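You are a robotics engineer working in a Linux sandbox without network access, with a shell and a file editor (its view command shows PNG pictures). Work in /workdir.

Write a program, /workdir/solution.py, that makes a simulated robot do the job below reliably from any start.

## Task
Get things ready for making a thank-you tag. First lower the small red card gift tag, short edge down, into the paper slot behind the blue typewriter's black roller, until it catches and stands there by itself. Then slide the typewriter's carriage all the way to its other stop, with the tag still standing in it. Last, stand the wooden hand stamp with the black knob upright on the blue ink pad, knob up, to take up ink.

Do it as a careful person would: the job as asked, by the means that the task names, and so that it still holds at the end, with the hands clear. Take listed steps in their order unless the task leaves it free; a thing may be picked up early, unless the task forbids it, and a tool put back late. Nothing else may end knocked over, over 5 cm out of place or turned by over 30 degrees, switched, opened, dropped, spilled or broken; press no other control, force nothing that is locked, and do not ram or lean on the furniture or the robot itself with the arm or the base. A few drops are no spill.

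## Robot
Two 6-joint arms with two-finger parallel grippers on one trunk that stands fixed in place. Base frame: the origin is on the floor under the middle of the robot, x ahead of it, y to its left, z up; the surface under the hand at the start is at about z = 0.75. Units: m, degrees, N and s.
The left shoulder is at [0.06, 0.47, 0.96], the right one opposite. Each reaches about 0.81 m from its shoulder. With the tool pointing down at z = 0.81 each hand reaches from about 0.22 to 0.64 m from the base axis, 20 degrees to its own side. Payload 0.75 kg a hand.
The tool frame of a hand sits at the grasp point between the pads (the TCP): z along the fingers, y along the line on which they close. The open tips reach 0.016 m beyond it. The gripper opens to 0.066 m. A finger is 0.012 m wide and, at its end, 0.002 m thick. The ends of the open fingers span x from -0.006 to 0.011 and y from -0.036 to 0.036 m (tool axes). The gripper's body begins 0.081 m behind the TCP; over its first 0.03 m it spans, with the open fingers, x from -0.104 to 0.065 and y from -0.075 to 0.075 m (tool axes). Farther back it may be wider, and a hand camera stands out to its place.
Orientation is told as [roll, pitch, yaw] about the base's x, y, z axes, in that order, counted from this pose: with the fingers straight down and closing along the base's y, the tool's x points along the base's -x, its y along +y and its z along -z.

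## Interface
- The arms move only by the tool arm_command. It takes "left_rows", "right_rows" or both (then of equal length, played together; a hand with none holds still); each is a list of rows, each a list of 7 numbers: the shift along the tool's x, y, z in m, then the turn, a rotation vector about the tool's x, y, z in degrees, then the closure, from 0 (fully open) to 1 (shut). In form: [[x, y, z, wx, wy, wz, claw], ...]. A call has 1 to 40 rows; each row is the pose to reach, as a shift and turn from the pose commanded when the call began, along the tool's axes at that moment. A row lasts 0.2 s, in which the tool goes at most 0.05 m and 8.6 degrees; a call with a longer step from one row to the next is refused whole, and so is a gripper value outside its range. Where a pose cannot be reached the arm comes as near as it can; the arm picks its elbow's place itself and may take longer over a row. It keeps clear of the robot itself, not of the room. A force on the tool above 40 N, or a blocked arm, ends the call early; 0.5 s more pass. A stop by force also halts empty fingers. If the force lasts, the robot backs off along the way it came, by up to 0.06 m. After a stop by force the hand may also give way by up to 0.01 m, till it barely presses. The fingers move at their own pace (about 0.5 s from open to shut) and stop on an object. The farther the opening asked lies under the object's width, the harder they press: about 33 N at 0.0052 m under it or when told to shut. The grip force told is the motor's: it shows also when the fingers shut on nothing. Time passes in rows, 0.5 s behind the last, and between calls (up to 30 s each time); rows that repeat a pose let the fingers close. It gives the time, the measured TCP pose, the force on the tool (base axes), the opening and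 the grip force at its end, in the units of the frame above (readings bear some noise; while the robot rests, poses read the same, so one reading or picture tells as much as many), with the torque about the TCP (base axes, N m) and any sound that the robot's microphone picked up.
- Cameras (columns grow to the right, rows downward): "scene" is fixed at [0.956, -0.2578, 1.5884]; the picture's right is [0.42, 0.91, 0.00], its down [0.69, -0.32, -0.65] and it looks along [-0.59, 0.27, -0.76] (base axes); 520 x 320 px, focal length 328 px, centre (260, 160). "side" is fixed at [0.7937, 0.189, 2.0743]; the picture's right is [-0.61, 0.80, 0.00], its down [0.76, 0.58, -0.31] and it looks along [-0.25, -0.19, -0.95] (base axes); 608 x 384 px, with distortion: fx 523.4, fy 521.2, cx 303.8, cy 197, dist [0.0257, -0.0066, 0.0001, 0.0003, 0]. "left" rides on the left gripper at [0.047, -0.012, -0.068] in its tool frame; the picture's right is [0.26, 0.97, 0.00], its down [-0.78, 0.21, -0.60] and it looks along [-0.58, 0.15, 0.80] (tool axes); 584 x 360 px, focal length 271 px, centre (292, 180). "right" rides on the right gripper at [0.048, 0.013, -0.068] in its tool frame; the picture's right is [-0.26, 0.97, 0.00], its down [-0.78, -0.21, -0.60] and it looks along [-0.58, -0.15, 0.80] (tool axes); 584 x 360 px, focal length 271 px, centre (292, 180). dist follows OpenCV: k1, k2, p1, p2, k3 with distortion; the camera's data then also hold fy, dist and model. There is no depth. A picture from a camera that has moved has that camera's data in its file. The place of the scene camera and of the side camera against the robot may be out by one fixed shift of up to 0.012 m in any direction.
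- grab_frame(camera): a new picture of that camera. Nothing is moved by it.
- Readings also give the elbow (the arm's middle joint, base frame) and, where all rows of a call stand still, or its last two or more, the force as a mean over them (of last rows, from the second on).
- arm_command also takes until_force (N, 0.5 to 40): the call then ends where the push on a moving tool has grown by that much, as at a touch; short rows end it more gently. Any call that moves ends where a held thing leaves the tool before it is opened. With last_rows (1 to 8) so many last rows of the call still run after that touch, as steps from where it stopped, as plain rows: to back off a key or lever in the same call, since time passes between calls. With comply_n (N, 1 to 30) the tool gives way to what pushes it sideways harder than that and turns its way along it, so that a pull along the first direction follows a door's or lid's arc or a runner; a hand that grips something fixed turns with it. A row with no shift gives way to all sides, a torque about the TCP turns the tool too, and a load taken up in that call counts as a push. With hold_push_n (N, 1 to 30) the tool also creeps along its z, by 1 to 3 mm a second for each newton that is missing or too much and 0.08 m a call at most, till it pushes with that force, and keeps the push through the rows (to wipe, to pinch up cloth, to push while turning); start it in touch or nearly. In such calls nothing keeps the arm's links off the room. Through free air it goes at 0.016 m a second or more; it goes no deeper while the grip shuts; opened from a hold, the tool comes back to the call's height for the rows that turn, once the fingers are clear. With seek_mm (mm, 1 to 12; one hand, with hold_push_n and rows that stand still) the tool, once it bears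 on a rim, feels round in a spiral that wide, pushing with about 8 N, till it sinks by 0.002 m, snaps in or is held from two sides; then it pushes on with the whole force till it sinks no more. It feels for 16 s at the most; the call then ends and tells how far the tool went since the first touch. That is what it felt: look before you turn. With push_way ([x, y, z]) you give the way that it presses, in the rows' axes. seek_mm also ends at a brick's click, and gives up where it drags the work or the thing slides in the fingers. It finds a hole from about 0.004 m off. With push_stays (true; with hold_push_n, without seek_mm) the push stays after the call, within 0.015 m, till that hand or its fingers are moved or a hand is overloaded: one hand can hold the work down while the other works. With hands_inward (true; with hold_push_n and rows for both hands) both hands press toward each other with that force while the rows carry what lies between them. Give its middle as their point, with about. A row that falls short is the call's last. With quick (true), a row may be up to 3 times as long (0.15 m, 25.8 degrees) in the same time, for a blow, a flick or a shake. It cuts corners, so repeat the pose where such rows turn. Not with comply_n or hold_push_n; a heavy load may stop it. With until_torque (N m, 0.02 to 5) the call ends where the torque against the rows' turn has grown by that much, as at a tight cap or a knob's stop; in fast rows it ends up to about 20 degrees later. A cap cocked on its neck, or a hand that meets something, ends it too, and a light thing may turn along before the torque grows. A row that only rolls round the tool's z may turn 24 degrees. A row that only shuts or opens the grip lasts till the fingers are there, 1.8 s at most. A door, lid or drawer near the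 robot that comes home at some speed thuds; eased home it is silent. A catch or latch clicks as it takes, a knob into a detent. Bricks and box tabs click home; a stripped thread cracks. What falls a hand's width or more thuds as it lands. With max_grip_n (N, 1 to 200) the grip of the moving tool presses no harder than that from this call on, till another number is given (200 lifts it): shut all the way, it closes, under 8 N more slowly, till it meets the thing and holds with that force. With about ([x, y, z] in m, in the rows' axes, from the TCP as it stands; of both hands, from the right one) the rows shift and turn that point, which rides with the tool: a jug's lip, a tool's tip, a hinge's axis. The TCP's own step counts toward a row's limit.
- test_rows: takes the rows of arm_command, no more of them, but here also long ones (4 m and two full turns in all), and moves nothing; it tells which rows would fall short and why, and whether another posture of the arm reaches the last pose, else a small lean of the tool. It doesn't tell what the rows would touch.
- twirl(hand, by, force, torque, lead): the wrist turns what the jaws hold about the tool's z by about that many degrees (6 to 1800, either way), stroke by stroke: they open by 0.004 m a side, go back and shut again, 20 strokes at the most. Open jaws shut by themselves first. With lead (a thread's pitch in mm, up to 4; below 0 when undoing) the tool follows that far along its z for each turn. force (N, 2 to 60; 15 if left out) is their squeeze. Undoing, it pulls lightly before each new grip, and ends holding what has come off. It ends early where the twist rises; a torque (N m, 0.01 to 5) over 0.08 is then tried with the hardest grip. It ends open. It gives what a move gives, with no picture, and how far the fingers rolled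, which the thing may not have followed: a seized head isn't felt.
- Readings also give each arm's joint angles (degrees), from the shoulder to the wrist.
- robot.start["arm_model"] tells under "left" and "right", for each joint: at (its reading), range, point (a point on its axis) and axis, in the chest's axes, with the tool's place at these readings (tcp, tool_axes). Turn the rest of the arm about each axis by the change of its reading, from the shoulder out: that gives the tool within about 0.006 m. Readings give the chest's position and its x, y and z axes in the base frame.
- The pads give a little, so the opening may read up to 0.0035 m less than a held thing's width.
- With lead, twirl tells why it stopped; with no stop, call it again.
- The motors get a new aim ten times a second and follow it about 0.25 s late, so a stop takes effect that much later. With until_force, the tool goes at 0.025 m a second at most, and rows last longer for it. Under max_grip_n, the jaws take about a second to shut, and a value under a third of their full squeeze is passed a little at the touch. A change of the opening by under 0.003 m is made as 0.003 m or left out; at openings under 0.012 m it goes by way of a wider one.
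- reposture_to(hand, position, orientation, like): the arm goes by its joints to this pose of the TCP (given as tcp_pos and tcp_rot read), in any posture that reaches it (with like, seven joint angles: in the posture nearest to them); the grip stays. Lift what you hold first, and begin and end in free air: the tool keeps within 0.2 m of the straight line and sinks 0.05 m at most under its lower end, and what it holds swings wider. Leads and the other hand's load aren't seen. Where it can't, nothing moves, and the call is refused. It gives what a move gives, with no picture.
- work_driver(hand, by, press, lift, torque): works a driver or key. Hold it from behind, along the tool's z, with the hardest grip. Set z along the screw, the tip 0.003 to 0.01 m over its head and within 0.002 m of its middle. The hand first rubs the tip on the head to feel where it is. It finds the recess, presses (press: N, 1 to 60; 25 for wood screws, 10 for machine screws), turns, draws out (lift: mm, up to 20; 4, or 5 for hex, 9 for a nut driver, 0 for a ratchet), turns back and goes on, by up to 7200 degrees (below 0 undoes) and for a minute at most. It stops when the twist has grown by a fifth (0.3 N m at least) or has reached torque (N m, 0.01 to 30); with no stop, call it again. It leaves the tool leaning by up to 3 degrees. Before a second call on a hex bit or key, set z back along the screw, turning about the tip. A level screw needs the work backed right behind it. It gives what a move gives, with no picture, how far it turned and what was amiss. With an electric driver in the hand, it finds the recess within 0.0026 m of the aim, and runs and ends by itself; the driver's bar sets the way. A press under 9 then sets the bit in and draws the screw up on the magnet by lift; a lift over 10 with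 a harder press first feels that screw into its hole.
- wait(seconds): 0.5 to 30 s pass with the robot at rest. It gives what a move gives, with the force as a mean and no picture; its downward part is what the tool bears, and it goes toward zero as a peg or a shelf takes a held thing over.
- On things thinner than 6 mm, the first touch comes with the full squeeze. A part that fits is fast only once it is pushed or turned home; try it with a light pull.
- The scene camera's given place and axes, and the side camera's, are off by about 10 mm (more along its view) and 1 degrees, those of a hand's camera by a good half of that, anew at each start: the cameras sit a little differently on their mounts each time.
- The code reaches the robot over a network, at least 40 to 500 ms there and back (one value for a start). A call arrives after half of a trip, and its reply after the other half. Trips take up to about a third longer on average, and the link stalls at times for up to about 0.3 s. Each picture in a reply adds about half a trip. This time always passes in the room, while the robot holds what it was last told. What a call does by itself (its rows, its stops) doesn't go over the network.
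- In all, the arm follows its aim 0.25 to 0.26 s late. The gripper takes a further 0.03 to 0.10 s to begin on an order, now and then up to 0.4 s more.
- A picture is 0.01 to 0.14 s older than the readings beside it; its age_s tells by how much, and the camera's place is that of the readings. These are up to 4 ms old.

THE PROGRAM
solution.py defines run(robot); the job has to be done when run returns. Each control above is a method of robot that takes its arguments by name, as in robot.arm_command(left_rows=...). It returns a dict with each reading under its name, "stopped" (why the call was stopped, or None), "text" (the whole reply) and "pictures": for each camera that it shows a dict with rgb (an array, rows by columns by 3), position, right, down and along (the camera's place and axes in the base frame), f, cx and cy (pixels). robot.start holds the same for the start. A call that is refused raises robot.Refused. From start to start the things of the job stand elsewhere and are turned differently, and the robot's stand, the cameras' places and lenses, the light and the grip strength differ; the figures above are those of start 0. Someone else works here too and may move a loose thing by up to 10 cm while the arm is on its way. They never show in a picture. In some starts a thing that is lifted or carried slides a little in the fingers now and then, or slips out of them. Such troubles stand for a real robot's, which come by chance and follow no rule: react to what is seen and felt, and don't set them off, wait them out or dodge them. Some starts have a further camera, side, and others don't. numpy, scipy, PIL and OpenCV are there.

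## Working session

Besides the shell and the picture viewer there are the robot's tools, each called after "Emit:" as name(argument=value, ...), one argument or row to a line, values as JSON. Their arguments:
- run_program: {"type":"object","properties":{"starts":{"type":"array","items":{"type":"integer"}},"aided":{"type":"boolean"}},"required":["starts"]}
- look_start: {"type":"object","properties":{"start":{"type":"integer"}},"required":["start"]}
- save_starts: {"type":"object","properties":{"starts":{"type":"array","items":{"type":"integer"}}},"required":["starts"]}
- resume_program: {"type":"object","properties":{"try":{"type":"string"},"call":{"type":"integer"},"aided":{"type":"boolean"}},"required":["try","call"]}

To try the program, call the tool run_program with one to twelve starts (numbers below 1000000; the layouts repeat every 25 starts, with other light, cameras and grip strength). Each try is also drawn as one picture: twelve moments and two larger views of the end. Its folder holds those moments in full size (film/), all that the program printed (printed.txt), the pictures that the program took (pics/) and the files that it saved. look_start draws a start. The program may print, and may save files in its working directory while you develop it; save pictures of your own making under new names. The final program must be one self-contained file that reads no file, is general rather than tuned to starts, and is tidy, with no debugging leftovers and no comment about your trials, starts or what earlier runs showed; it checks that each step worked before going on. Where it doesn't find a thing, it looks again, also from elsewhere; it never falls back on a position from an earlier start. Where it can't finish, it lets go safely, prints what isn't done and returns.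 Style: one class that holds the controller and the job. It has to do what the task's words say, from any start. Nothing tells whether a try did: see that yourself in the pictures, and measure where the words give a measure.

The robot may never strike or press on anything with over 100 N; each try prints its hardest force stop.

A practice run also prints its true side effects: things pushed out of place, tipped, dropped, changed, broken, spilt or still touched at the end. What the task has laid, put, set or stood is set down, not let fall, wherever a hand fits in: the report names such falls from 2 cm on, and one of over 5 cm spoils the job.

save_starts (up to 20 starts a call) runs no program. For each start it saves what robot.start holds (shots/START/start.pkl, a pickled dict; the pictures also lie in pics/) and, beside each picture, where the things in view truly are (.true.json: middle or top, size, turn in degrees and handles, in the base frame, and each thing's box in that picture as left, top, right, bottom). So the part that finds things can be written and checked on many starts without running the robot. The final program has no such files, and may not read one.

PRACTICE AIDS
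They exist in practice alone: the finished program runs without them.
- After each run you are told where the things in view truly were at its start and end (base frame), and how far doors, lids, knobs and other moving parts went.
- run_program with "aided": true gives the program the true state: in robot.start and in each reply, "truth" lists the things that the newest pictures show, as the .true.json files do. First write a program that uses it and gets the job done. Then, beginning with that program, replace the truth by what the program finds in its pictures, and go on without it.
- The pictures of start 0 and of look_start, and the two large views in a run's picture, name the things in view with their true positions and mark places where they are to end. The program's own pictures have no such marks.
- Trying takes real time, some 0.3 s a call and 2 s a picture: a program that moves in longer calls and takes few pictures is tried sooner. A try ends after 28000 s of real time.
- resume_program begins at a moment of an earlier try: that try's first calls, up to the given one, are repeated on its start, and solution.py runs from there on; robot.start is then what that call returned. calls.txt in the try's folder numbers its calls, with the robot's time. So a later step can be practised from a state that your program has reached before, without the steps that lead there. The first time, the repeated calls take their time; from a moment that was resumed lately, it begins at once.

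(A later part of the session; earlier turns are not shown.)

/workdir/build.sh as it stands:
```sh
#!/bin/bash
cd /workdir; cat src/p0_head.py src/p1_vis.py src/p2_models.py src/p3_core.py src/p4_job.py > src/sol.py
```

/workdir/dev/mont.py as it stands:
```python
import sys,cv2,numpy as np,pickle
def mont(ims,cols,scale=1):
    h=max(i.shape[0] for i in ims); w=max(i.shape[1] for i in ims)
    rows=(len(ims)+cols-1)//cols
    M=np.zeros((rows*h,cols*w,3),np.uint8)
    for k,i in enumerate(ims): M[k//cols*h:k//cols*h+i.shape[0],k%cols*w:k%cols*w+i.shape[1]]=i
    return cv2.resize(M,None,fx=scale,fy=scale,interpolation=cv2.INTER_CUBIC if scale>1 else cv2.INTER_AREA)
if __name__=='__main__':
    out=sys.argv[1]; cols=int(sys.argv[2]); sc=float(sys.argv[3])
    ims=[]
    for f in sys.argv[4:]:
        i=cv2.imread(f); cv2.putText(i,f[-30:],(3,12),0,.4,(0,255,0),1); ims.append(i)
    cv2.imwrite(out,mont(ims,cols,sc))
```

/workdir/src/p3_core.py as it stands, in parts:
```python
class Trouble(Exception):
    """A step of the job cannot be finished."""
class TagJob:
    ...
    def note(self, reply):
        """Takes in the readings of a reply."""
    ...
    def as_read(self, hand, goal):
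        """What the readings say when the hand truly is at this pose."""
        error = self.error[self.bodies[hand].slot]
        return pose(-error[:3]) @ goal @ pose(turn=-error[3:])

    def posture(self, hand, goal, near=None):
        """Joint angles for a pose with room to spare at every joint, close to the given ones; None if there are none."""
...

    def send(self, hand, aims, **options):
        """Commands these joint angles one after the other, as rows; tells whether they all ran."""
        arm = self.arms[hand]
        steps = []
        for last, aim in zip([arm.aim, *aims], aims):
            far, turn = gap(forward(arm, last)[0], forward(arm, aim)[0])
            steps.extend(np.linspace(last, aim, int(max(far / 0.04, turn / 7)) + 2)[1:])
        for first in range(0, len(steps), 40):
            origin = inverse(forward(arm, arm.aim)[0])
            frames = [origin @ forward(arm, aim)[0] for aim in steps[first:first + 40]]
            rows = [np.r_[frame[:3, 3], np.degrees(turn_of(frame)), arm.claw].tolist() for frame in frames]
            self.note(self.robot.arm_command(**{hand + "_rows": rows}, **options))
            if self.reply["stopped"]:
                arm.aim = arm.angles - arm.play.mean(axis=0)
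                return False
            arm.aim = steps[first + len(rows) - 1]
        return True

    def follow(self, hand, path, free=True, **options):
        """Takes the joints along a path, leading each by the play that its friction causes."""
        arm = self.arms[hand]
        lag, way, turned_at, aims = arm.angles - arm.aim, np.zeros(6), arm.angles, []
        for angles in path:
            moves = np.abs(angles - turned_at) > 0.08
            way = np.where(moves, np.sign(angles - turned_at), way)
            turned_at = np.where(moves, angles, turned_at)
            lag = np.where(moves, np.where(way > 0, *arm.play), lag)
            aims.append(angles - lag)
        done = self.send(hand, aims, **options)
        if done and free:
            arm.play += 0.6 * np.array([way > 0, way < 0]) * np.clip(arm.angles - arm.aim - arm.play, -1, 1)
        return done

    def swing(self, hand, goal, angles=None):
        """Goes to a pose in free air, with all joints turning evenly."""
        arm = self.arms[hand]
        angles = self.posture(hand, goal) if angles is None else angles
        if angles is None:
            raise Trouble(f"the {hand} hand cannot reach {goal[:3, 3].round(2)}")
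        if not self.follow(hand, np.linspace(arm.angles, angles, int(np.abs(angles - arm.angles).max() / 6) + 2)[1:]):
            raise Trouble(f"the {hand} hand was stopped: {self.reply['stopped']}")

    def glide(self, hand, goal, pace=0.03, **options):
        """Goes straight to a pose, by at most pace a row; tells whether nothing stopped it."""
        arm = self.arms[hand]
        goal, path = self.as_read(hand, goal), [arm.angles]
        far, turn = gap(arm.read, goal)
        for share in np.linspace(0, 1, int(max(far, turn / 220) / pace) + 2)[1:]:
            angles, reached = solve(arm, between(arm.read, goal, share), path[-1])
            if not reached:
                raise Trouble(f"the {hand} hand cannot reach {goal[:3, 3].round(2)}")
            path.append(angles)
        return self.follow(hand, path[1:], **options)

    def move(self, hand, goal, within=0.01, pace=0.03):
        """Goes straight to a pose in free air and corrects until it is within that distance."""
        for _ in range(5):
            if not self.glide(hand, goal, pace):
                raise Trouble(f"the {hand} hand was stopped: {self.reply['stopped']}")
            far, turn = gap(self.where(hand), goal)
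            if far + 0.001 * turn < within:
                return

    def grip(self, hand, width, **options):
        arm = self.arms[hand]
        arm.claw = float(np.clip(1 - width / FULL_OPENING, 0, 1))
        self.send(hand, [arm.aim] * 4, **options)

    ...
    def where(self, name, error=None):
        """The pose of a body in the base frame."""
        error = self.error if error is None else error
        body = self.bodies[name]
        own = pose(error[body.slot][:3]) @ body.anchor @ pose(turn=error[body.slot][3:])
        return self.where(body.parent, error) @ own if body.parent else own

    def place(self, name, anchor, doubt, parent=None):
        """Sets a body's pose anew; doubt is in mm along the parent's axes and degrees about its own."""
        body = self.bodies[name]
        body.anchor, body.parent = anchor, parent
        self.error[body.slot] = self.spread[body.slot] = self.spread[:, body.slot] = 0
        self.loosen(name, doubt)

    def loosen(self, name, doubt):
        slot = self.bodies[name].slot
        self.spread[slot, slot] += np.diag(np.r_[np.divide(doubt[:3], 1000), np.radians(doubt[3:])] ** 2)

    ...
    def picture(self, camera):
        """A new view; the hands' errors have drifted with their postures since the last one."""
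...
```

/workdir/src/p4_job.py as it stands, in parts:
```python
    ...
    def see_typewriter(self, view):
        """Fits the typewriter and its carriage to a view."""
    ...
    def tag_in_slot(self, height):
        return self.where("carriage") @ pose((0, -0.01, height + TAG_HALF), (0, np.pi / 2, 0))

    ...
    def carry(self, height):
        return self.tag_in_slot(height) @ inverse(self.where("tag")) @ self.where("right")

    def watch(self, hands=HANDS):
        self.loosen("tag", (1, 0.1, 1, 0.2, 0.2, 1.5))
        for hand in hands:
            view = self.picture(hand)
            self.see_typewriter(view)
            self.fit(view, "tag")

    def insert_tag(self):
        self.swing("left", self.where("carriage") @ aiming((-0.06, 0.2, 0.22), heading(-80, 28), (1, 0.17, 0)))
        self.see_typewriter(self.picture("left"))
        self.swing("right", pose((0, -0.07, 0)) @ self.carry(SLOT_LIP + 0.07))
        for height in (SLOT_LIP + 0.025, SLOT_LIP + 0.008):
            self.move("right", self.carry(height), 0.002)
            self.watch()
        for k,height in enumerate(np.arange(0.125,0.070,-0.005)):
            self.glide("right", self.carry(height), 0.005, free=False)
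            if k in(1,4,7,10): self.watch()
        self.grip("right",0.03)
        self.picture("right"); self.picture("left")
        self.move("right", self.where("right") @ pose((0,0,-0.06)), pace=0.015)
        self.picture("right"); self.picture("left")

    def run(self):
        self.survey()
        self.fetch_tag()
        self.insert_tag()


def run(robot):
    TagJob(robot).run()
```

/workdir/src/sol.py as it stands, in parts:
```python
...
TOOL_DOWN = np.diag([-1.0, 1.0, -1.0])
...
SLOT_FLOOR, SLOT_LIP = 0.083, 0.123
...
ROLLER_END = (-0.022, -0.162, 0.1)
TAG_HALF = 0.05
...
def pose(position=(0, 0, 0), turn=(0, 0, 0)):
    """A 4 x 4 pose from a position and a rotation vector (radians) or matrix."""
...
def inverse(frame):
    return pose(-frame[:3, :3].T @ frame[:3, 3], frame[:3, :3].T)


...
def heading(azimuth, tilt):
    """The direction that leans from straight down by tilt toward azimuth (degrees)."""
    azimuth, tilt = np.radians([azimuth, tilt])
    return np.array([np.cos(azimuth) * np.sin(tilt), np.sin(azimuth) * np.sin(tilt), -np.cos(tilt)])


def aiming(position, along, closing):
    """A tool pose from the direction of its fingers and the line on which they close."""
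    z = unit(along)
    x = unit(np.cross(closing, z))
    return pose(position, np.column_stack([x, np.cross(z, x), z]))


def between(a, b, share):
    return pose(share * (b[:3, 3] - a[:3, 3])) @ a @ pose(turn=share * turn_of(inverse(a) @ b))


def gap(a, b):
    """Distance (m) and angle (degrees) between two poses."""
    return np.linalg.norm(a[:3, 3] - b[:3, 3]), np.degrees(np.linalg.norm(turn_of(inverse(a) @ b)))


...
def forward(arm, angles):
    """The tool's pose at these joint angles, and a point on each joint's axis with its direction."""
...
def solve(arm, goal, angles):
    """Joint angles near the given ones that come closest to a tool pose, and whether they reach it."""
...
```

```bash
cd /workdir; head -40 $(ls -d runs/* | tail -1)/log.txt
```

```text
l swing   380   480   990 | e   1.1  -0.8   2.2 1.1 | q    -2     4   100     0    91    -2 | lag  0.10 -0.45 -0.16  0.50 -0.23  0.10 | F     3    -1     8 t 3 
PIC 1 left
   fit  left       0.99 eye  -5.2  -3.3   4.0  -0.8  -0.2  -0.3 | hand  -0.0   0.0   0.0   0.0   0.0  -0.0
r swing   380  -480   990 | e   1.6   2.1   3.0 1.3 | q    -2     4   100     0    91    -2 | lag  0.06  1.68 -0.45  0.94  0.05 -0.12 | F    17    -1     4 t 8 
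PIC 2 right
   fit  right      0.95 eye  -2.9  -0.8  -5.0  -0.8   0.0   0.4 | hand   0.0   0.0   0.0   0.0   0.0  -0.0
PIC 3 scene
   find typewriter 0.90 487.7 -47.0 749.9 rot   0.0  -0.2  -0.4 | hand  15.3   8.4   5.0   0.5   0.4  -0.5
   fit  carriage   0.93 travel -0.5 | hand  11.4   9.4  13.0  -0.0   0.2  -0.1
   find tag        0.94 532.7 -329.2 818.6 rot  -0.0  -0.0  -0.2 | hand  11.1   9.1  13.0  -0.0   0.2  -0.0
   find pad        0.99 528.3 258.2 749.6 rot   0.0  -0.0 154.6 | hand  10.7   7.8  15.1  -0.1   0.2  -0.1
r swing   349  -116  1000 | e   0.2  -0.2   9.4 1.2 | q    47    24    67     8    95    48 | lag -0.39 -0.85  0.66  0.08 -0.13 -0.50 | F   -16   -16    -8 t 17 
PIC 4 right
   fit  typewriter 0.99 490.6 -49.5 750.2 rot   0.1  -0.0  -0.4 | hand  -0.6   2.0  -1.3   0.4   0.7   4.9
   fit  carriage   0.95 travel -0.5 | hand  -0.2   1.7  -1.7   0.2   0.9   5.1
r swing   528  -330   960 | e  -0.3  -0.0  -0.2 0.4 | q    15    34    58     3    96    10 | lag -0.02 -0.53  0.96  0.94 -0.28  0.15 | F   -20    -4    -4 t 22 
PIC 5 right
   fit  tag        1.00 532.9 -329.7 818.3 rot  -0.0   0.0  -0.8 | hand  -0.0   1.7  -0.9   0.3   0.8   5.0
   TEXT ["right hand out of reach, approached as far as the arm can: row 18 (row 18: the arm can't take that pose from this posture; short by 0.008 m and 4.0 degrees)"]
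r swing   423  -388   962 | e 140.6 -49.1 -42.5 47.5 | q     4    12   117    -8     1    53 | lag  7.63 15.79 -37.03 31.36 58.89 -49.46 | F    18     2    -4 t 27 
r grip 0.032 0.032 0.1 F    16     2    -5 
   TEXT ["right hand out of reach, approached as far as the arm can: row 1 (row 1: the arm can't take that pose from this posture; short by 0.025 m and 6.0 degrees)"]
r glide   423  -388   862 | e 139.2 -51.3  56.8 47.9 | q     3    12   118    -7     1    52 | lag  8.00 -16.67 -36.00 26.23 83.00 -32.54 | F    -6    -1    -7 t 30 
r glide   423  -388   862 | e 136.0 -53.1  59.4 48.2 | q     4    11   118   -27     2    72 | lag  8.77 -18.08 -36.24  7.20 84.62 -12.69 | F    17     3    -4 t 34 
r glide   423  -388   862 | e 131.9 -54.4  59.2 48.0 | q     4    11   118   -23     3    69 | lag  9.30 -19.27 -36.36 12.35 86.01 -16.73 | F    16     3    -4 t 38 
r glide   423  -388   862 | e 126.2 -56.9  57.1 47.3 | q     3    10   120   -27     2    75 | lag  9.61 -20.49 -35.55  8.43 85.90 -11.49 | F    15     2    -6 t 42 
r glide   423  -388   862 | e 121.7 -60.9  56.3 46.8 | q     3     9   121   -23     2    71 | lag  9.69 -21.69 -35.26 13.40 86.43 -15.30 | F    16     2    -4 t 46 
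PIC 6 right
   fit  tag        0.00 532.9 -329.7 818.3 rot  -0.0   0.0  -0.8 | hand  -0.0   1.7  -0.9   0.3   0.8   5.0
   find tag        0.00 532.9 -329.7 818.3 rot  -0.0   0.0  -0.8 | hand  -0.0   1.7  -0.9   0.3   0.8   5.0
r glide   457  -368   829 | e  96.2 -81.5  33.5 47.5 | q     1    18   119   -59    -4   104 | lag -1.00 -22.29 -28.63 -27.71 81.14 19.11 | F    15     2    -8 t 51 
   TEXT ["right hand out of reach, approached as far as the arm can: row 1 (row 1: the arm can't take that pose from this posture; short by 0.017 m and 5.0 degrees)"]
r glide   457  -368   829 | e  95.4 -83.9  32.5 48.3 | q     1    18   119   -62    -3   107 | lag -1.43 -22.89 -29.30 -34.95 82.58 22.14 | F    -4    -4    -1 t 52 
   TEXT ["right hand out of reach, approached as far as the arm can: row 1 (row 1: the arm can't take that pose from this posture; short by 0.018 m and 5.0 degrees)"]
r glide   457  -368   829 | e  97.5 -84.5  34.8 48.4 | q     1    18   119   -63    -3   108 | lag -1.86 -23.54 -30.26 -36.38 83.37 23.34 | F    -4    -2     0 t 53 
   TEXT ["right hand out of reach, approached as far as the arm can: row 1 (row 1: the arm can't take that pose from this posture; short by 0.019 m and 5.0 degrees)"]
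r glide   457  -368   829 | e  99.5 -85.4  36.7 48.7 | q     1    18   118   -68    -2   113 | lag -2.27 -24.15 -31.33 -42.26 84.42 28.94 | F    -7    -2     2 t 54 
   TEXT ["right hand out of reach, approached as far as the arm can: row 1 (row 1: the arm can't take that pose from this posture; short by 0.02 m and 5.0 degrees)"]
r glide   457  -368   829 | e 100.4 -86.2  37.8 49.0 | q     1    18   118   -71    -2   116 | lag -2.68 -24.79 -32.14 -46.51 85.33 32.96 | F    -8    -3     2 t 55 
PIC 7 right
```

```bash
cd /workdir; python - <<'E'
s=open('src/p3_core.py').read()
a=s.index('    def follow(self'); b=s.index('    def move(self')
s=s[:a]+'''    def glide(self, hand, goal, pace=0.03, free=True, **options):
        """Goes straight to a pose, leading each joint by the play that its friction causes; like send."""
        arm = self.arms[hand]
        goal = self.as_read(hand, goal)
        far, turn = gap(arm.read, goal)
        angles = turned_at = arm.angles
        lag, way, aims = arm.angles - arm.aim, np.zeros(6), []
        for share in np.linspace(0, 1, int(max(far, turn / 220) / pace) + 2)[1:]:
            angles, reached = solve(arm, between(arm.read, goal, share), angles)
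            if not reached:
                raise Trouble(f"the {hand} hand cannot reach {goal[:3, 3].round(2)}")
            moves = np.abs(angles - turned_at) > 0.08
            way = np.where(moves, np.sign(angles - turned_at), way)
            turned_at = np.where(moves, angles, turned_at)
            lag = np.where(moves, np.where(way > 0, *arm.play), lag)
            aims.append(angles - lag)
        done = self.send(hand, aims, **options)
        if done and free:
            arm.play += 0.6 * np.array([way > 0, way < 0]) * np.clip(arm.angles - arm.aim - arm.play, -1, 1)
        return done

'''+s[b:]
a=s.index('    def send(self')
s=s[:a]+'''    def swing(self, hand, goal, angles=None):
        """Goes to a pose in free air by the joints, in shorter hops where the arm refuses a long one."""
        arm = self.arms[hand]
        angles = self.posture(hand, goal) if angles is None else angles
        if angles is None:
            raise Trouble(f"the {hand} hand cannot reach {goal[:3, 3].round(2)}")
        hops = [angles]
        while hops:
            tool = forward(arm, hops[-1])[0]
            turn = Rotation.from_matrix(tool[:3, :3] @ TOOL_DOWN).as_euler("xyz", degrees=True)
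            try:
                self.note(self.robot.reposture_to(hand=hand, position=tool[:3, 3].tolist(), orientation=turn.tolist(),
                                                  like=np.insert(hops[-1], 2, 0).tolist()))
            except self.robot.Refused as refusal:
                if np.abs(hops[-1] - arm.angles).max() < 12:
                    raise Trouble(f"the {hand} arm refused to move: {refusal}")
                hops.append(0.55 * arm.angles + 0.45 * hops[-1])
                continue
            arm.aim = hops.pop()
            if self.reply["stopped"]:
                arm.aim = arm.angles - arm.play.mean(axis=0)
                raise Trouble(f"the {hand} hand was stopped: {self.reply['stopped']}")

'''+s[a:]
s=s.replace('''            if self.reply["stopped"]:
                arm.aim = arm.angles - arm.play.mean(axis=0)
                return False''','''            if self.reply["stopped"] or "out of reach" in self.reply["text"]:
                arm.aim = arm.angles - arm.play.mean(axis=0)
                return False''')
open('src/p3_core.py','w').write(s)
E
./build.sh
```

```text
(no output)
```

Emit:
run_program(
  starts=[8],
)

```text
start 8: the program ran to its end; ended at 83 s after 66 calls; force stops 0; side effects: typewriter carriage was not taken as far as it goes; picture: runs/011_start8/film.png
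truly, at the start (base frame, m): gift tag middle [0.53, -0.33, 0.819], turned -90.0 degrees; typewriter paper slot top [0.486, -0.05, 0.833], turned -90.0 degrees; typewriter carriage middle [0.469, -0.048, 0.846], slid to 0.0 (shut 0.0, open 0.09); thanks stamp middle [0.333, 0.181, 0.784], turned -110.0 degrees; blue ink pad middle [0.519, 0.255, 0.757], turned -25.0 degrees; digit 6 key middle [0.328, -0.05, 0.819], slid to -0.0 (shut 0.0, open 0.009); digit 7 key middle [0.328, -0.073, 0.819], slid to -0.0 (shut 0.0, open 0.009); digit 5 key middle [0.328, -0.028, 0.819], slid to -0.0 (shut 0.0, open 0.009); digit 8 key middle [0.328, -0.095, 0.819], slid to -0.0 (shut 0.0, open 0.009); digit 4 key middle [0.328, -0.005, 0.819], slid to -0.0 (shut 0.0, open 0.009); digit 9 key middle [0.328, -0.118, 0.819], slid to -0.0 (shut 0.0, open 0.009); letter y key middle [0.307, -0.061, 0.81], slid to -0.0 (shut 0.0, open 0.009); letter t key middle [0.307, -0.039, 0.81], slid to -0.0 (shut 0.0, open 0.009); letter u key middle [0.307, -0.084, 0.81], slid to -0.0 (shut 0.0, open 0.009); letter r key middle [0.307, -0.016, 0.81], slid to -0.0 (shut 0.0, open 0.009); letter i key middle [0.307, -0.106, 0.81], slid to -0.0 (shut 0.0, open 0.009)
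truly, at the end (base frame, m): gift tag middle [0.482, -0.059, 0.883], turned -90.0 degrees; typewriter paper slot top [0.486, -0.05, 0.833], turned -90.0 degrees; typewriter carriage middle [0.469, -0.048, 0.846], slid to 0.0 (shut 0.0, open 0.09); thanks stamp middle [0.333, 0.181, 0.784], turned -110.0 degrees; blue ink pad middle [0.519, 0.255, 0.757], turned -25.0 degrees; digit 1 key middle [0.328, 0.062, 0.819], slid to -0.0 (shut 0.0, open 0.009); digit 2 key middle [0.328, 0.04, 0.819], slid to -0.0 (shut 0.0, open 0.009); typewriter middle [0.365, -0.05, 0.796], turned -90.0 degrees; letter q key middle [0.307, 0.051, 0.81], slid to -0.0 (shut 0.0, open 0.009); digit 3 key middle [0.328, 0.017, 0.819], slid to -0.0 (shut 0.0, open 0.009); digit 9 key middle [0.328, -0.118, 0.819], slid to -0.0 (shut 0.0, open 0.009); digit 8 key middle [0.328, -0.095, 0.819], slid to -0.0 (shut 0.0, open 0.009); digit 0 key middle [0.328, -0.14, 0.819], slid to -0.0 (shut 0.0, open 0.009); letter w key middle [0.307, 0.029, 0.81], slid to -0.0 (shut 0.0, open 0.009); digit 7 key middle [0.328, -0.073, 0.819], slid to -0.0 (shut 0.0, open 0.009); digit 4 key middle [0.328, -0.005, 0.819], slid to -0.0 (shut 0.0, open 0.009)
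truly, parts that move: typewriter carriage slides from 0 (shut) to 90 (open) mm: 0 at the start, 0 to 0 on the way, 0 at the end; digit 6 key slides from 0 (shut) to 9 (open) mm: -0 at the start, -0 to -0 on the way, -0 at the end; digit 7 key slides from 0 (shut) to 9 (open) mm: -0 at the start, -0 to -0 on the way, -0 at the end; digit 5 key slides from 0 (shut) to 9 (open) mm: -0 at the start, -0 to -0 on the way, -0 at the end; digit 8 key slides from 0 (shut) to 9 (open) mm: -0 at the start, -0 to -0 on the way, -0 at the end; digit 4 key slides from 0 (shut) to 9 (open) mm: -0 at the start, -0 to -0 on the way, -0 at the end; digit 9 key slides from 0 (shut) to 9 (open) mm: -0 at the start, -0 to -0 on the way, -0 at the end; letter y key slides from 0 (shut) to 9 (open) mm: -0 at the start, -0 to -0 on the way, -0 at the end
lean 30 [ 34.23717484  34.1637082   56.62988878  24.46187307  72.89201895
 115.67004102]
```

```bash
cd /workdir; sed -n '/grip 0 /,$p' $(ls -d runs/* | tail -1)/log.txt
```

```text
r grip 0 0.0014 31.4 F    -7    -1     8 
r glide   488  -351   872 | e  -1.3   3.9   1.2 0.9 | q     6    28   139   -28   -69    92 | lag -0.09  1.84 -0.34 -0.05  0.09 -0.06 | F     8     0   -15 t 32 
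PIC 9 right
   fit  tag        1.00  err  -0.4   0.0  -0.1   0.0  -0.3  -0.4 | foot  88.2 -268.4 107.2 tilt  56.7   1.4  -2.1 | hand  -0.3  -6.5  -1.8   0.7   0.4   4.3
r glide   487  -348  1043 | e  -3.9   0.6  -2.1 0.3 | q     6    -6   136   -44   -38   119 | lag -0.01  1.67  1.43  0.71 -0.58 -0.84 | F    -0     0   -11 t 34 
l swing   430   143   971 | e  -2.8   5.1  -7.3 1.5 | q    33    16    92    24    56   -58 | lag -0.28  0.16  0.87 -0.24  0.42  0.08 | F   -12     9    -1 t 36 
PIC 10 left
   fit  typewriter 0.92 488.8 -54.0 751.3 rot   0.0   0.0  -0.2 | hand   0.3  -6.2  -6.9  -3.8   4.1   6.4
   fit  carriage   0.84 travel -0.4 | hand   0.6  -6.3  -7.5  -3.6   4.0   6.4
r swing   489  -154  1035 | e   0.2  -3.1  -8.5 1.1 | q    27    25    65    26    76   110 | lag -0.06  0.20  0.98 -0.69 -0.40  0.06 | F   -21   -11    -7 t 42 
r glide   489   -84   990 | e  -0.4   0.3  -3.2 0.5 | q    34    34    59    25    71   116 | lag -0.23 -0.06  1.76  0.06 -0.01 -0.45 | F   -19   -14    -4 t 44 
r glide   489   -84   990 | e   4.1  -2.3  -1.1 0.7 | q    34    34    58    26    71   116 | lag  0.14  0.33  1.10 -0.45 -0.37 -0.20 | F   -22   -14    -7 t 45 
r glide   489   -84   990 | e  -1.7   0.0  -4.5 0.8 | q    34    34    58    26    72   115 | lag -0.33  2.13 -0.14 -0.15 -0.06 -0.09 | F    17    10     4 t 46 
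r glide   489   -84   990 | e  -0.2   1.2  -3.1 0.4 | q    34    34    58    25    71   116 | lag -0.11  2.31  1.17 -0.09  0.17 -0.40 | F    -2    -2    -8 t 47 
r glide   489   -84   990 | e  -1.3  -2.1  -8.3 0.9 | q    34    34    59    26    71   115 | lag  0.15  2.45  0.77 -0.22 -0.54 -0.36 | F    24    16     3 t 48 
PIC 11 left
   fit  typewriter 0.89 488.7 -54.0 751.4 rot   0.0   0.0  -0.2 | hand   0.5  -6.0  -7.4  -3.6   4.1   6.5
   fit  carriage   0.83 travel -0.4 | hand   0.5  -5.8  -7.6  -3.6   4.1   6.4
   fit  tag        0.94  err  -0.2   0.1  -0.9   0.1  -0.3  -1.0 | foot   1.0 -11.4 143.8 tilt  -0.1  -1.8   2.7 | hand  -0.0  -6.1  -7.8  -3.6   4.1   6.3
PIC 12 right
   fit  typewriter 0.90 488.7 -54.0 751.1 rot   0.0   0.0  -0.1 | hand   3.1  -3.2   1.3   0.6   0.7   4.9
   fit  carriage   0.91 travel -0.2 | hand   4.6  -4.9   1.6   0.6   0.8   5.4
   fit  tag        1.00  err  -0.3  -0.0   0.2   0.6  -0.5  -0.1 | foot   2.1 -12.8 142.7 tilt  -1.2   0.5   1.5 | hand   4.5  -5.5   1.3   0.6   0.9   5.5
r glide   489   -84   973 | e  -0.9   2.7   4.7 0.3 | q    35    34    61    25    69   114 | lag -0.08  2.39 -0.34  0.06  0.62  0.35 | F    20    12     4 t 51 
r glide   489   -84   973 | e   0.8   0.2  -0.6 0.4 | q    35    34    61    25    68   113 | lag  0.26  2.35  0.12 -0.12  0.00  0.10 | F    19    14     4 t 52 
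PIC 13 left
   fit  typewriter 0.89 488.6 -54.2 751.2 rot   0.0   0.0  -0.2 | hand   0.5  -5.8  -7.8  -3.5   4.1   6.4
   fit  carriage   0.86 travel -0.2 | hand   0.5  -5.7  -7.8  -3.5   4.1   6.4
   fit  tag        0.96  err  -0.3  -0.1   1.0   0.6  -0.5   0.3 | foot   1.2  -8.8 129.5 tilt   0.3   0.4   0.1 | hand   0.5  -5.7  -7.8  -3.5   4.1   6.4
PIC 14 right
   fit  typewriter 0.92 488.6 -54.2 751.2 rot  -0.0  -0.0  -0.3 | hand   4.0  -4.3   0.3   0.6   0.9   5.3
   fit  carriage   0.94 travel -0.1 | hand   4.3  -4.4   0.6   0.6   0.9   5.3
   fit  tag        1.00  err  -0.1   0.0   0.4   0.4  -0.5  -0.1 | foot   1.4  -8.7 129.5 tilt   0.4  -0.0  -0.3 | hand   4.3  -4.5   0.5   0.6   0.9   5.4
r glide   489   -84   968 | e   0.1   1.0   2.4 0.3 | q    35    34    62    26    68   113 | lag  0.29  2.28 -0.21 -0.22  0.24  0.19 | F    19    13     3 t 56 
r glide   489   -84   963 | e   1.1  -0.2  -1.2 0.2 | q    34    34    63    26    67   112 | lag  0.20  0.42 -0.11 -0.16  0.15 -0.19 | F     4     4     5 t 57 
PIC 15 left
   fit  typewriter 0.88 488.5 -54.3 751.2 rot   0.0   0.0  -0.3 | hand   0.7  -5.6  -7.8  -3.4   4.1   6.5
   fit  carriage   0.84 travel -0.1 | hand   0.6  -5.6  -7.8  -3.4   4.1   6.5
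   fit  tag        0.91  err   0.1   0.0   0.2   0.3  -0.5  -0.1 | foot   1.3 -10.0 119.1 tilt   0.1  -0.0  -0.2 | hand   0.7  -5.6  -7.8  -3.4   4.1   6.5
PIC 16 right
   fit  typewriter 0.92 488.5 -54.3 751.2 rot  -0.0  -0.0  -0.3 | hand   4.1  -3.9   0.1   0.6   0.8   5.3
   fit  carriage   0.92 travel -0.1 | hand   4.5  -4.0   0.0   0.6   0.8   5.3
   fit  tag        1.00  err  -0.0   0.1  -0.3   0.2  -0.5  -0.2 | foot   1.5 -10.2 119.0 tilt   0.1  -0.2  -0.3 | hand   4.5  -4.1   0.0   0.6   0.8   5.4
r glide   489   -84   957 | e   0.5  -0.5  -2.3 0.4 | q    34    34    64    26    66   112 | lag  0.10  2.70 -0.18 -0.27  0.44  0.24 | F    20    15     2 t 61 
r glide   489   -84   952 | e  -1.0   1.9  -1.6 0.2 | q    35    34    65    26    65   112 | lag  0.06  2.51  0.06 -0.34 -0.02  0.46 | F    21    13     2 t 62 
r glide   489   -84   947 | e   0.2   0.7   3.2 0.2 | q    35    34    65    26    65   111 | lag  0.31  2.48 -0.52 -0.48  0.65  0.34 | F    19    13     2 t 63 
PIC 17 left
   fit  typewriter 0.86 488.5 -54.3 751.2 rot  -0.0   0.0  -0.3 | hand   0.7  -5.5  -7.8  -3.4   4.1   6.5
   fit  carriage   0.84 travel -0.1 | hand   0.6  -5.5  -7.8  -3.4   4.1   6.5
   fit  tag        0.89  err   0.0   0.1  -0.7   0.1  -0.5  -0.4 | foot   0.5  -9.5 108.7 tilt   0.1  -0.2  -0.3 | hand   0.7  -5.5  -7.8  -3.4   4.1   6.5
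PIC 18 right
   fit  typewriter 0.94 488.5 -54.4 751.2 rot  -0.0  -0.0  -0.3 | hand   4.2  -3.4   0.3   0.6   0.7   5.3
   fit  carriage   1.00 travel -0.0 | hand   4.6  -3.4   0.3   0.7   0.7   5.3
   fit  tag        1.00  err  -0.0   0.2  -0.6   0.0  -0.5  -0.5 | foot   0.4  -9.1 108.7 tilt   0.1  -0.3  -0.3 | hand   4.6  -3.5   0.3   0.7   0.8   5.3
r glide   489   -84   942 | e   1.3   0.0   4.8 0.3 | q    34    34    66    27    64   111 | lag  0.12  2.37 -0.62 -0.28  0.73  0.27 | F    17    12     3 t 66 
r glide   489   -84   937 | e   1.1   0.3   0.3 0.1 | q    34    35    67    27    63   110 | lag -0.23  0.46 -0.48 -0.32  0.50  0.29 | F     4     2     6 t 68 
r glide   489   -84   932 | e   0.0   1.4   2.0 0.1 | q    35    35    68    27    62   110 | lag -0.12  0.59 -0.56 -0.41  0.62  0.58 | F     6     3     6 t 69 
PIC 19 left
   fit  typewriter 0.87 488.5 -54.3 751.2 rot  -0.0   0.0  -0.3 | hand   0.7  -5.6  -7.8  -3.4   4.0   6.5
   fit  carriage   0.84 travel -0.0 | hand   0.7  -5.7  -7.7  -3.4   4.0   6.5
   fit  tag        0.92  err  -0.2   0.2  -0.4  -0.0  -0.5  -0.9 | foot  -0.3  -9.1  91.6 tilt  -0.2  -0.5  -0.0 | hand   0.7  -5.7  -7.7  -3.4   4.0   6.5
PIC 20 right
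   fit  typewriter 0.93 488.6 -54.4 751.2 rot  -0.0  -0.0  -0.3 | hand   4.0  -3.1  -0.1   0.6   0.5   5.2
   fit  carriage   0.96 travel -0.0 | hand   4.3  -3.1  -0.1   0.7   0.5   5.2
   fit  tag        1.00  err  -0.1   0.2  -0.7   0.0  -0.5  -0.5 | foot  -0.4  -8.6  91.6 tilt  -0.1  -0.3  -0.1 | hand   4.3  -3.0  -0.1   0.7   0.5   5.2
r glide   489   -84   927 | e   1.0  -1.1   0.2 0.2 | q    34    35    69    28    61   109 | lag  0.12  0.69 -0.22 -0.49  0.49  0.31 | F     7     4     5 t 72 
r glide   489   -84   922 | e   1.9  -0.5   2.0 0.3 | q    34    35    69    28    60   109 | lag -0.33  0.20 -0.31 -0.31  0.33  0.36 | F     9     4    11 t 74 
r glide   489   -84   917 | e   2.4   1.3   6.5 1.1 | q    34    35    69    29    59   109 | lag -0.30 -0.10 -0.45  0.07  0.19  0.67 | F    14     8    15 t 75 
PIC 21 left
   fit  typewriter 0.87 488.5 -54.4 751.2 rot  -0.0  -0.0  -0.3 | hand   0.6  -5.7  -7.7  -3.4   4.0   6.5
   fit  carriage   0.82 travel -0.0 | hand   0.5  -5.8  -7.8  -3.4   4.0   6.5
   fit  tag        0.98  err   0.5   0.2  -2.8  -0.1  -0.4  -0.6 | foot   2.7  -8.3  84.6 tilt  -0.1   0.7   0.6 | hand   0.5  -5.8  -7.8  -3.4   4.0   6.5
PIC 22 right
   fit  typewriter 0.95 488.5 -54.4 751.2 rot  -0.0  -0.0  -0.3 | hand   4.0  -2.6   0.6   0.6   0.7   5.2
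   fit  carriage   1.00 travel -0.0 | hand   4.4  -2.6   0.6   0.7   0.7   5.2
   fit  tag        1.00  err  -0.6   0.2  -3.0  -0.0  -0.1  -1.5 | foot   2.7  -9.2  84.4 tilt  -0.2   0.0   0.7 | hand   4.4  -2.7   0.8   0.6   0.7   5.2
r grip 0.03 0.0302 0.1 F     0    -1     4 
PIC 23 right
PIC 24 left
r glide   488  -114   968 | e   1.8  -1.3  -2.3 0.6 | q    31    30    70    28    66   108 | lag -0.02  2.99  0.49  0.04  0.26 -0.28 | F    -1     1    -9 t 82 
PIC 25 right
PIC 26 left
```

```bash
cd /workdir/runs/011_start8; python ../../dev/mont.py ../../view/a.png 3 0.5 v07.jpg v09.jpg v13.jpg v14.jpg v21.jpg v22.jpg v24.jpg v25.jpg v26.jpg
```

```text
(no output)
```

View /workdir/view/a.png

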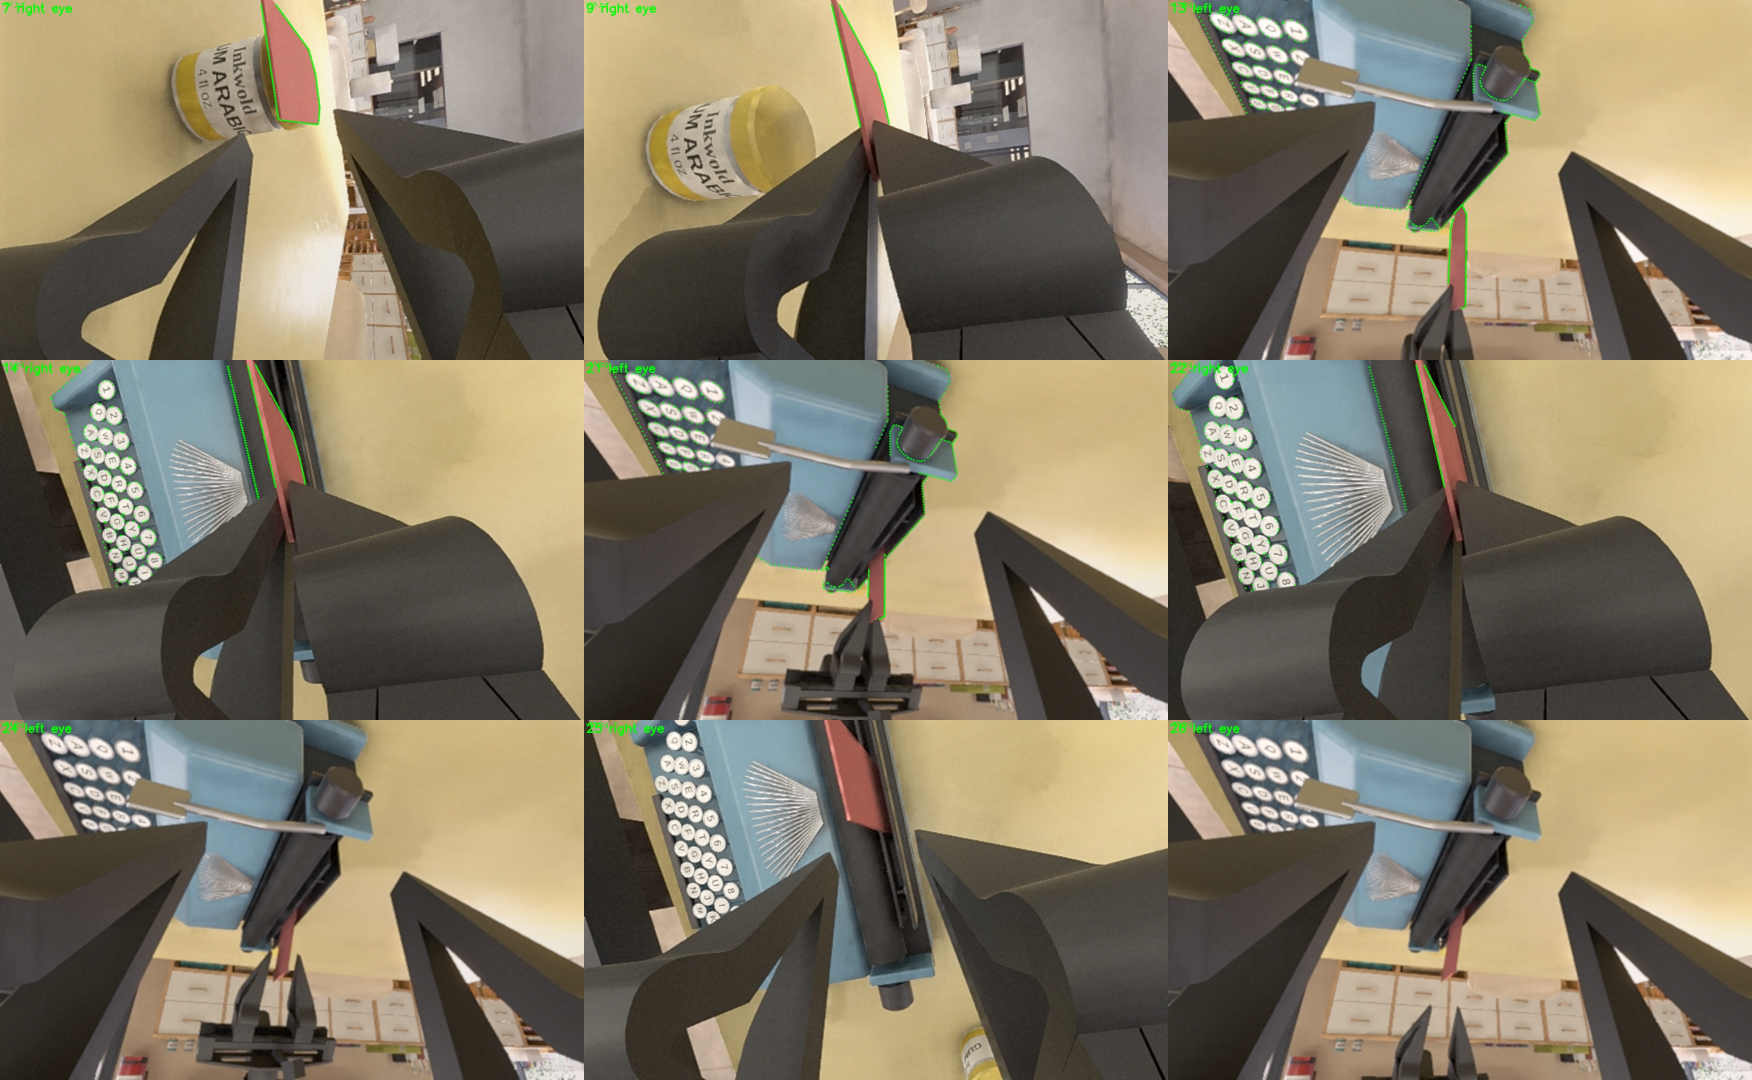

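```bash
cd /workdir; python - <<'E'
s=open('src/p4_job.py').read()
s=s.replace('''pose((0, -0.01, height + TAG_HALF), (0, np.pi / 2, 0))''','''pose((-0.0003, -0.005 - 0.4 * (height - SLOT_FLOOR), height + TAG_HALF), (0, np.pi / 2, 0))''')
a=s.index('        self.swing("right", pose((0, -0.07, 0))'); b=s.index('    def run(self)')
s=s[:a]+'''        self.swing("right", pose((0, -0.03, 0)) @ self.carry(SLOT_LIP + 0.08))
        self.glide("right", self.carry(SLOT_LIP + 0.05))
        for height in (SLOT_LIP + 0.025, SLOT_LIP + 0.006, SLOT_LIP - 0.018, SLOT_FLOOR - 0.001):
            self.glide("right", self.carry(height), 0.008)
            self.watch()
        self.grip("right",0.03)
        self.move("right", self.where("right") @ pose((0,0,-0.06)), pace=0.015)
        self.place("tag", inverse(self.where("carriage")) @ self.where("tag"), (3, 2, 1, 2, 5, 2), "carriage")
        self.watch()

    def slide_carriage(self):
        def tip(shift, up=0):
            return self.where("typewriter") @ aiming(np.add(ROLLER_END, (0, shift, up)), heading(90, 45), (1, 0, 0)) @ pose((0, 0, -0.016))
        self.move("right", tip(-0.04, 0.1))
        self.grip("right", 0)
        self.move("right", tip(-0.04))
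        self.see_typewriter(self.picture("right"))
        self.move("right", tip(-0.012))
        for shift in (0.005,0.02,0.04,0.06,0.08,0.088,0.093,0.098,0.103):
            self.glide("right", tip(shift), 0.006, free=False)
            self.loosen("carriage",(0,10,0,0,0,0))
            if shift in(0.005,0.02,0.04,0.06,0.08,0.093,0.103):
                self.see_typewriter(self.picture("right" if shift in(0.02,0.06) else "left"))
        self.move("right", tip(0.06))
        self.move("right", tip(0.0,0.1))
        self.loosen("carriage",(0,10,0,0,0,0))
        self.watch()

'''+s[b:].replace("self.insert_tag()","self.insert_tag()\n        self.slide_carriage()")
open('src/p4_job.py','w').write(s)
E
./build.sh
```

```text
(no output)
```

Emit:
run_program(
  starts=[1],
)

```text
start 1: the program ran to its end; ended at 96 s after 75 calls; force stops 0; side effects: typewriter carriage was not taken as far as it goes; picture: runs/012_start1/film.png
truly, at the start (base frame, m): gift tag middle [0.53, -0.28, 0.819], turned -90.0 degrees; typewriter paper slot top [0.486, 0.0, 0.833], turned -90.0 degrees; typewriter carriage middle [0.469, 0.002, 0.846], slid to 0.0 (shut 0.0, open 0.09); thanks stamp middle [0.422, 0.219, 0.784], turned 175.0 degrees; blue ink pad middle [0.568, 0.219, 0.757], turned 112.0 degrees; digit 0 key middle [0.328, -0.09, 0.819], slid to -0.0 (shut 0.0, open 0.009); digit 9 key middle [0.328, -0.068, 0.819], slid to -0.0 (shut 0.0, open 0.009); digit 8 key middle [0.328, -0.045, 0.819], slid to -0.0 (shut 0.0, open 0.009); letter o key middle [0.307, -0.079, 0.81], slid to -0.0 (shut 0.0, open 0.009); letter p key middle [0.307, -0.101, 0.81], slid to -0.0 (shut 0.0, open 0.009); letter i key middle [0.307, -0.056, 0.81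], slid to -0.0 (shut 0.0, open 0.009); digit 7 key middle [0.328, -0.023, 0.819], slid to -0.0 (shut 0.0, open 0.009); letter u key middle [0.307, -0.034, 0.81], slid to -0.0 (shut 0.0, open 0.009); letter l key middle [0.286, -0.09, 0.801], slid to -0.0 (shut 0.0, open 0.009); letter k key middle [0.286, -0.068, 0.801], slid to -0.0 (shut 0.0, open 0.009); digit 6 key middle [0.328, 0.0, 0.819], slid to -0.0 (shut 0.0, open 0.009)
truly, at the end (base frame, m): gift tag middle [0.483, 0.055, 0.883], turned -90.0 degrees; typewriter paper slot top [0.486, 0.059, 0.833], turned -90.0 degrees; typewriter carriage middle [0.468, 0.061, 0.846], slid to 0.0596 (shut 0.0, open 0.09); thanks stamp middle [0.422, 0.219, 0.784], turned 175.0 degrees; blue ink pad middle [0.568, 0.219, 0.757], turned 112.0 degrees; digit 1 key middle [0.328, 0.112, 0.819], slid to -0.0 (shut 0.0, open 0.009); digit 2 key middle [0.328, 0.09, 0.819], slid to -0.0 (shut 0.0, open 0.009); letter q key middle [0.307, 0.101, 0.81], slid to -0.0 (shut 0.0, open 0.009); digit 3 key middle [0.328, 0.067, 0.819], slid to -0.0 (shut 0.0, open 0.009); digit 0 key middle [0.327, -0.09, 0.819], slid to -0.0 (shut 0.0, open 0.009); letter w key middle [0.307, 0.079, 0.81], slid to -0.0 (shut 0.0, open 0.009); gum arabic pot middle [0.53, -0.28, 0.784], turned -90.0 degrees; digit 9 key middle [0.327, -0.068, 0.819], slid to -0.0 (shut 0.0, open 0.009); digit 4 key middle [0.327, 0.045, 0.819], slid to -0.0 (shut 0.0, open 0.009); letter p key middle [0.306, -0.101, 0.81], slid to -0.0 (shut 0.0, open 0.009); letter a key middle [0.286, 0.09, 0.801], slid to -0.0 (shut 0.0, open 0.009)
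truly, parts that move: typewriter carriage slides from 0 (shut) to 90 (open) mm: 0 at the start, 0 to 59.6 on the way, 59.6 at the end; digit 0 key slides from 0 (shut) to 9 (open) mm: -0 at the start, -0 to -0 on the way, -0 at the end; digit 9 key slides from 0 (shut) to 9 (open) mm: -0 at the start, -0 to -0 on the way, -0 at the end; digit 8 key slides from 0 (shut) to 9 (open) mm: -0 at the start, -0 to -0 on the way, -0 at the end; letter o key slides from 0 (shut) to 9 (open) mm: -0 at the start, -0 to -0 on the way, -0 at the end; letter p key slides from 0 (shut) to 9 (open) mm: -0 at the start, -0 to -0 on the way, -0 at the end; letter i key slides from 0 (shut) to 9 (open) mm: -0 at the start, -0 to -0 on the way, -0 at the end; digit 7 key slides from 0 (shut) to 9 (open) mm: -0 at the start, -0 to -0 on the way, -0 at the end
lean 35 [ 34.7388857   37.64164789  52.96728506  30.68908864  71.79043666
 115.84832927]
```

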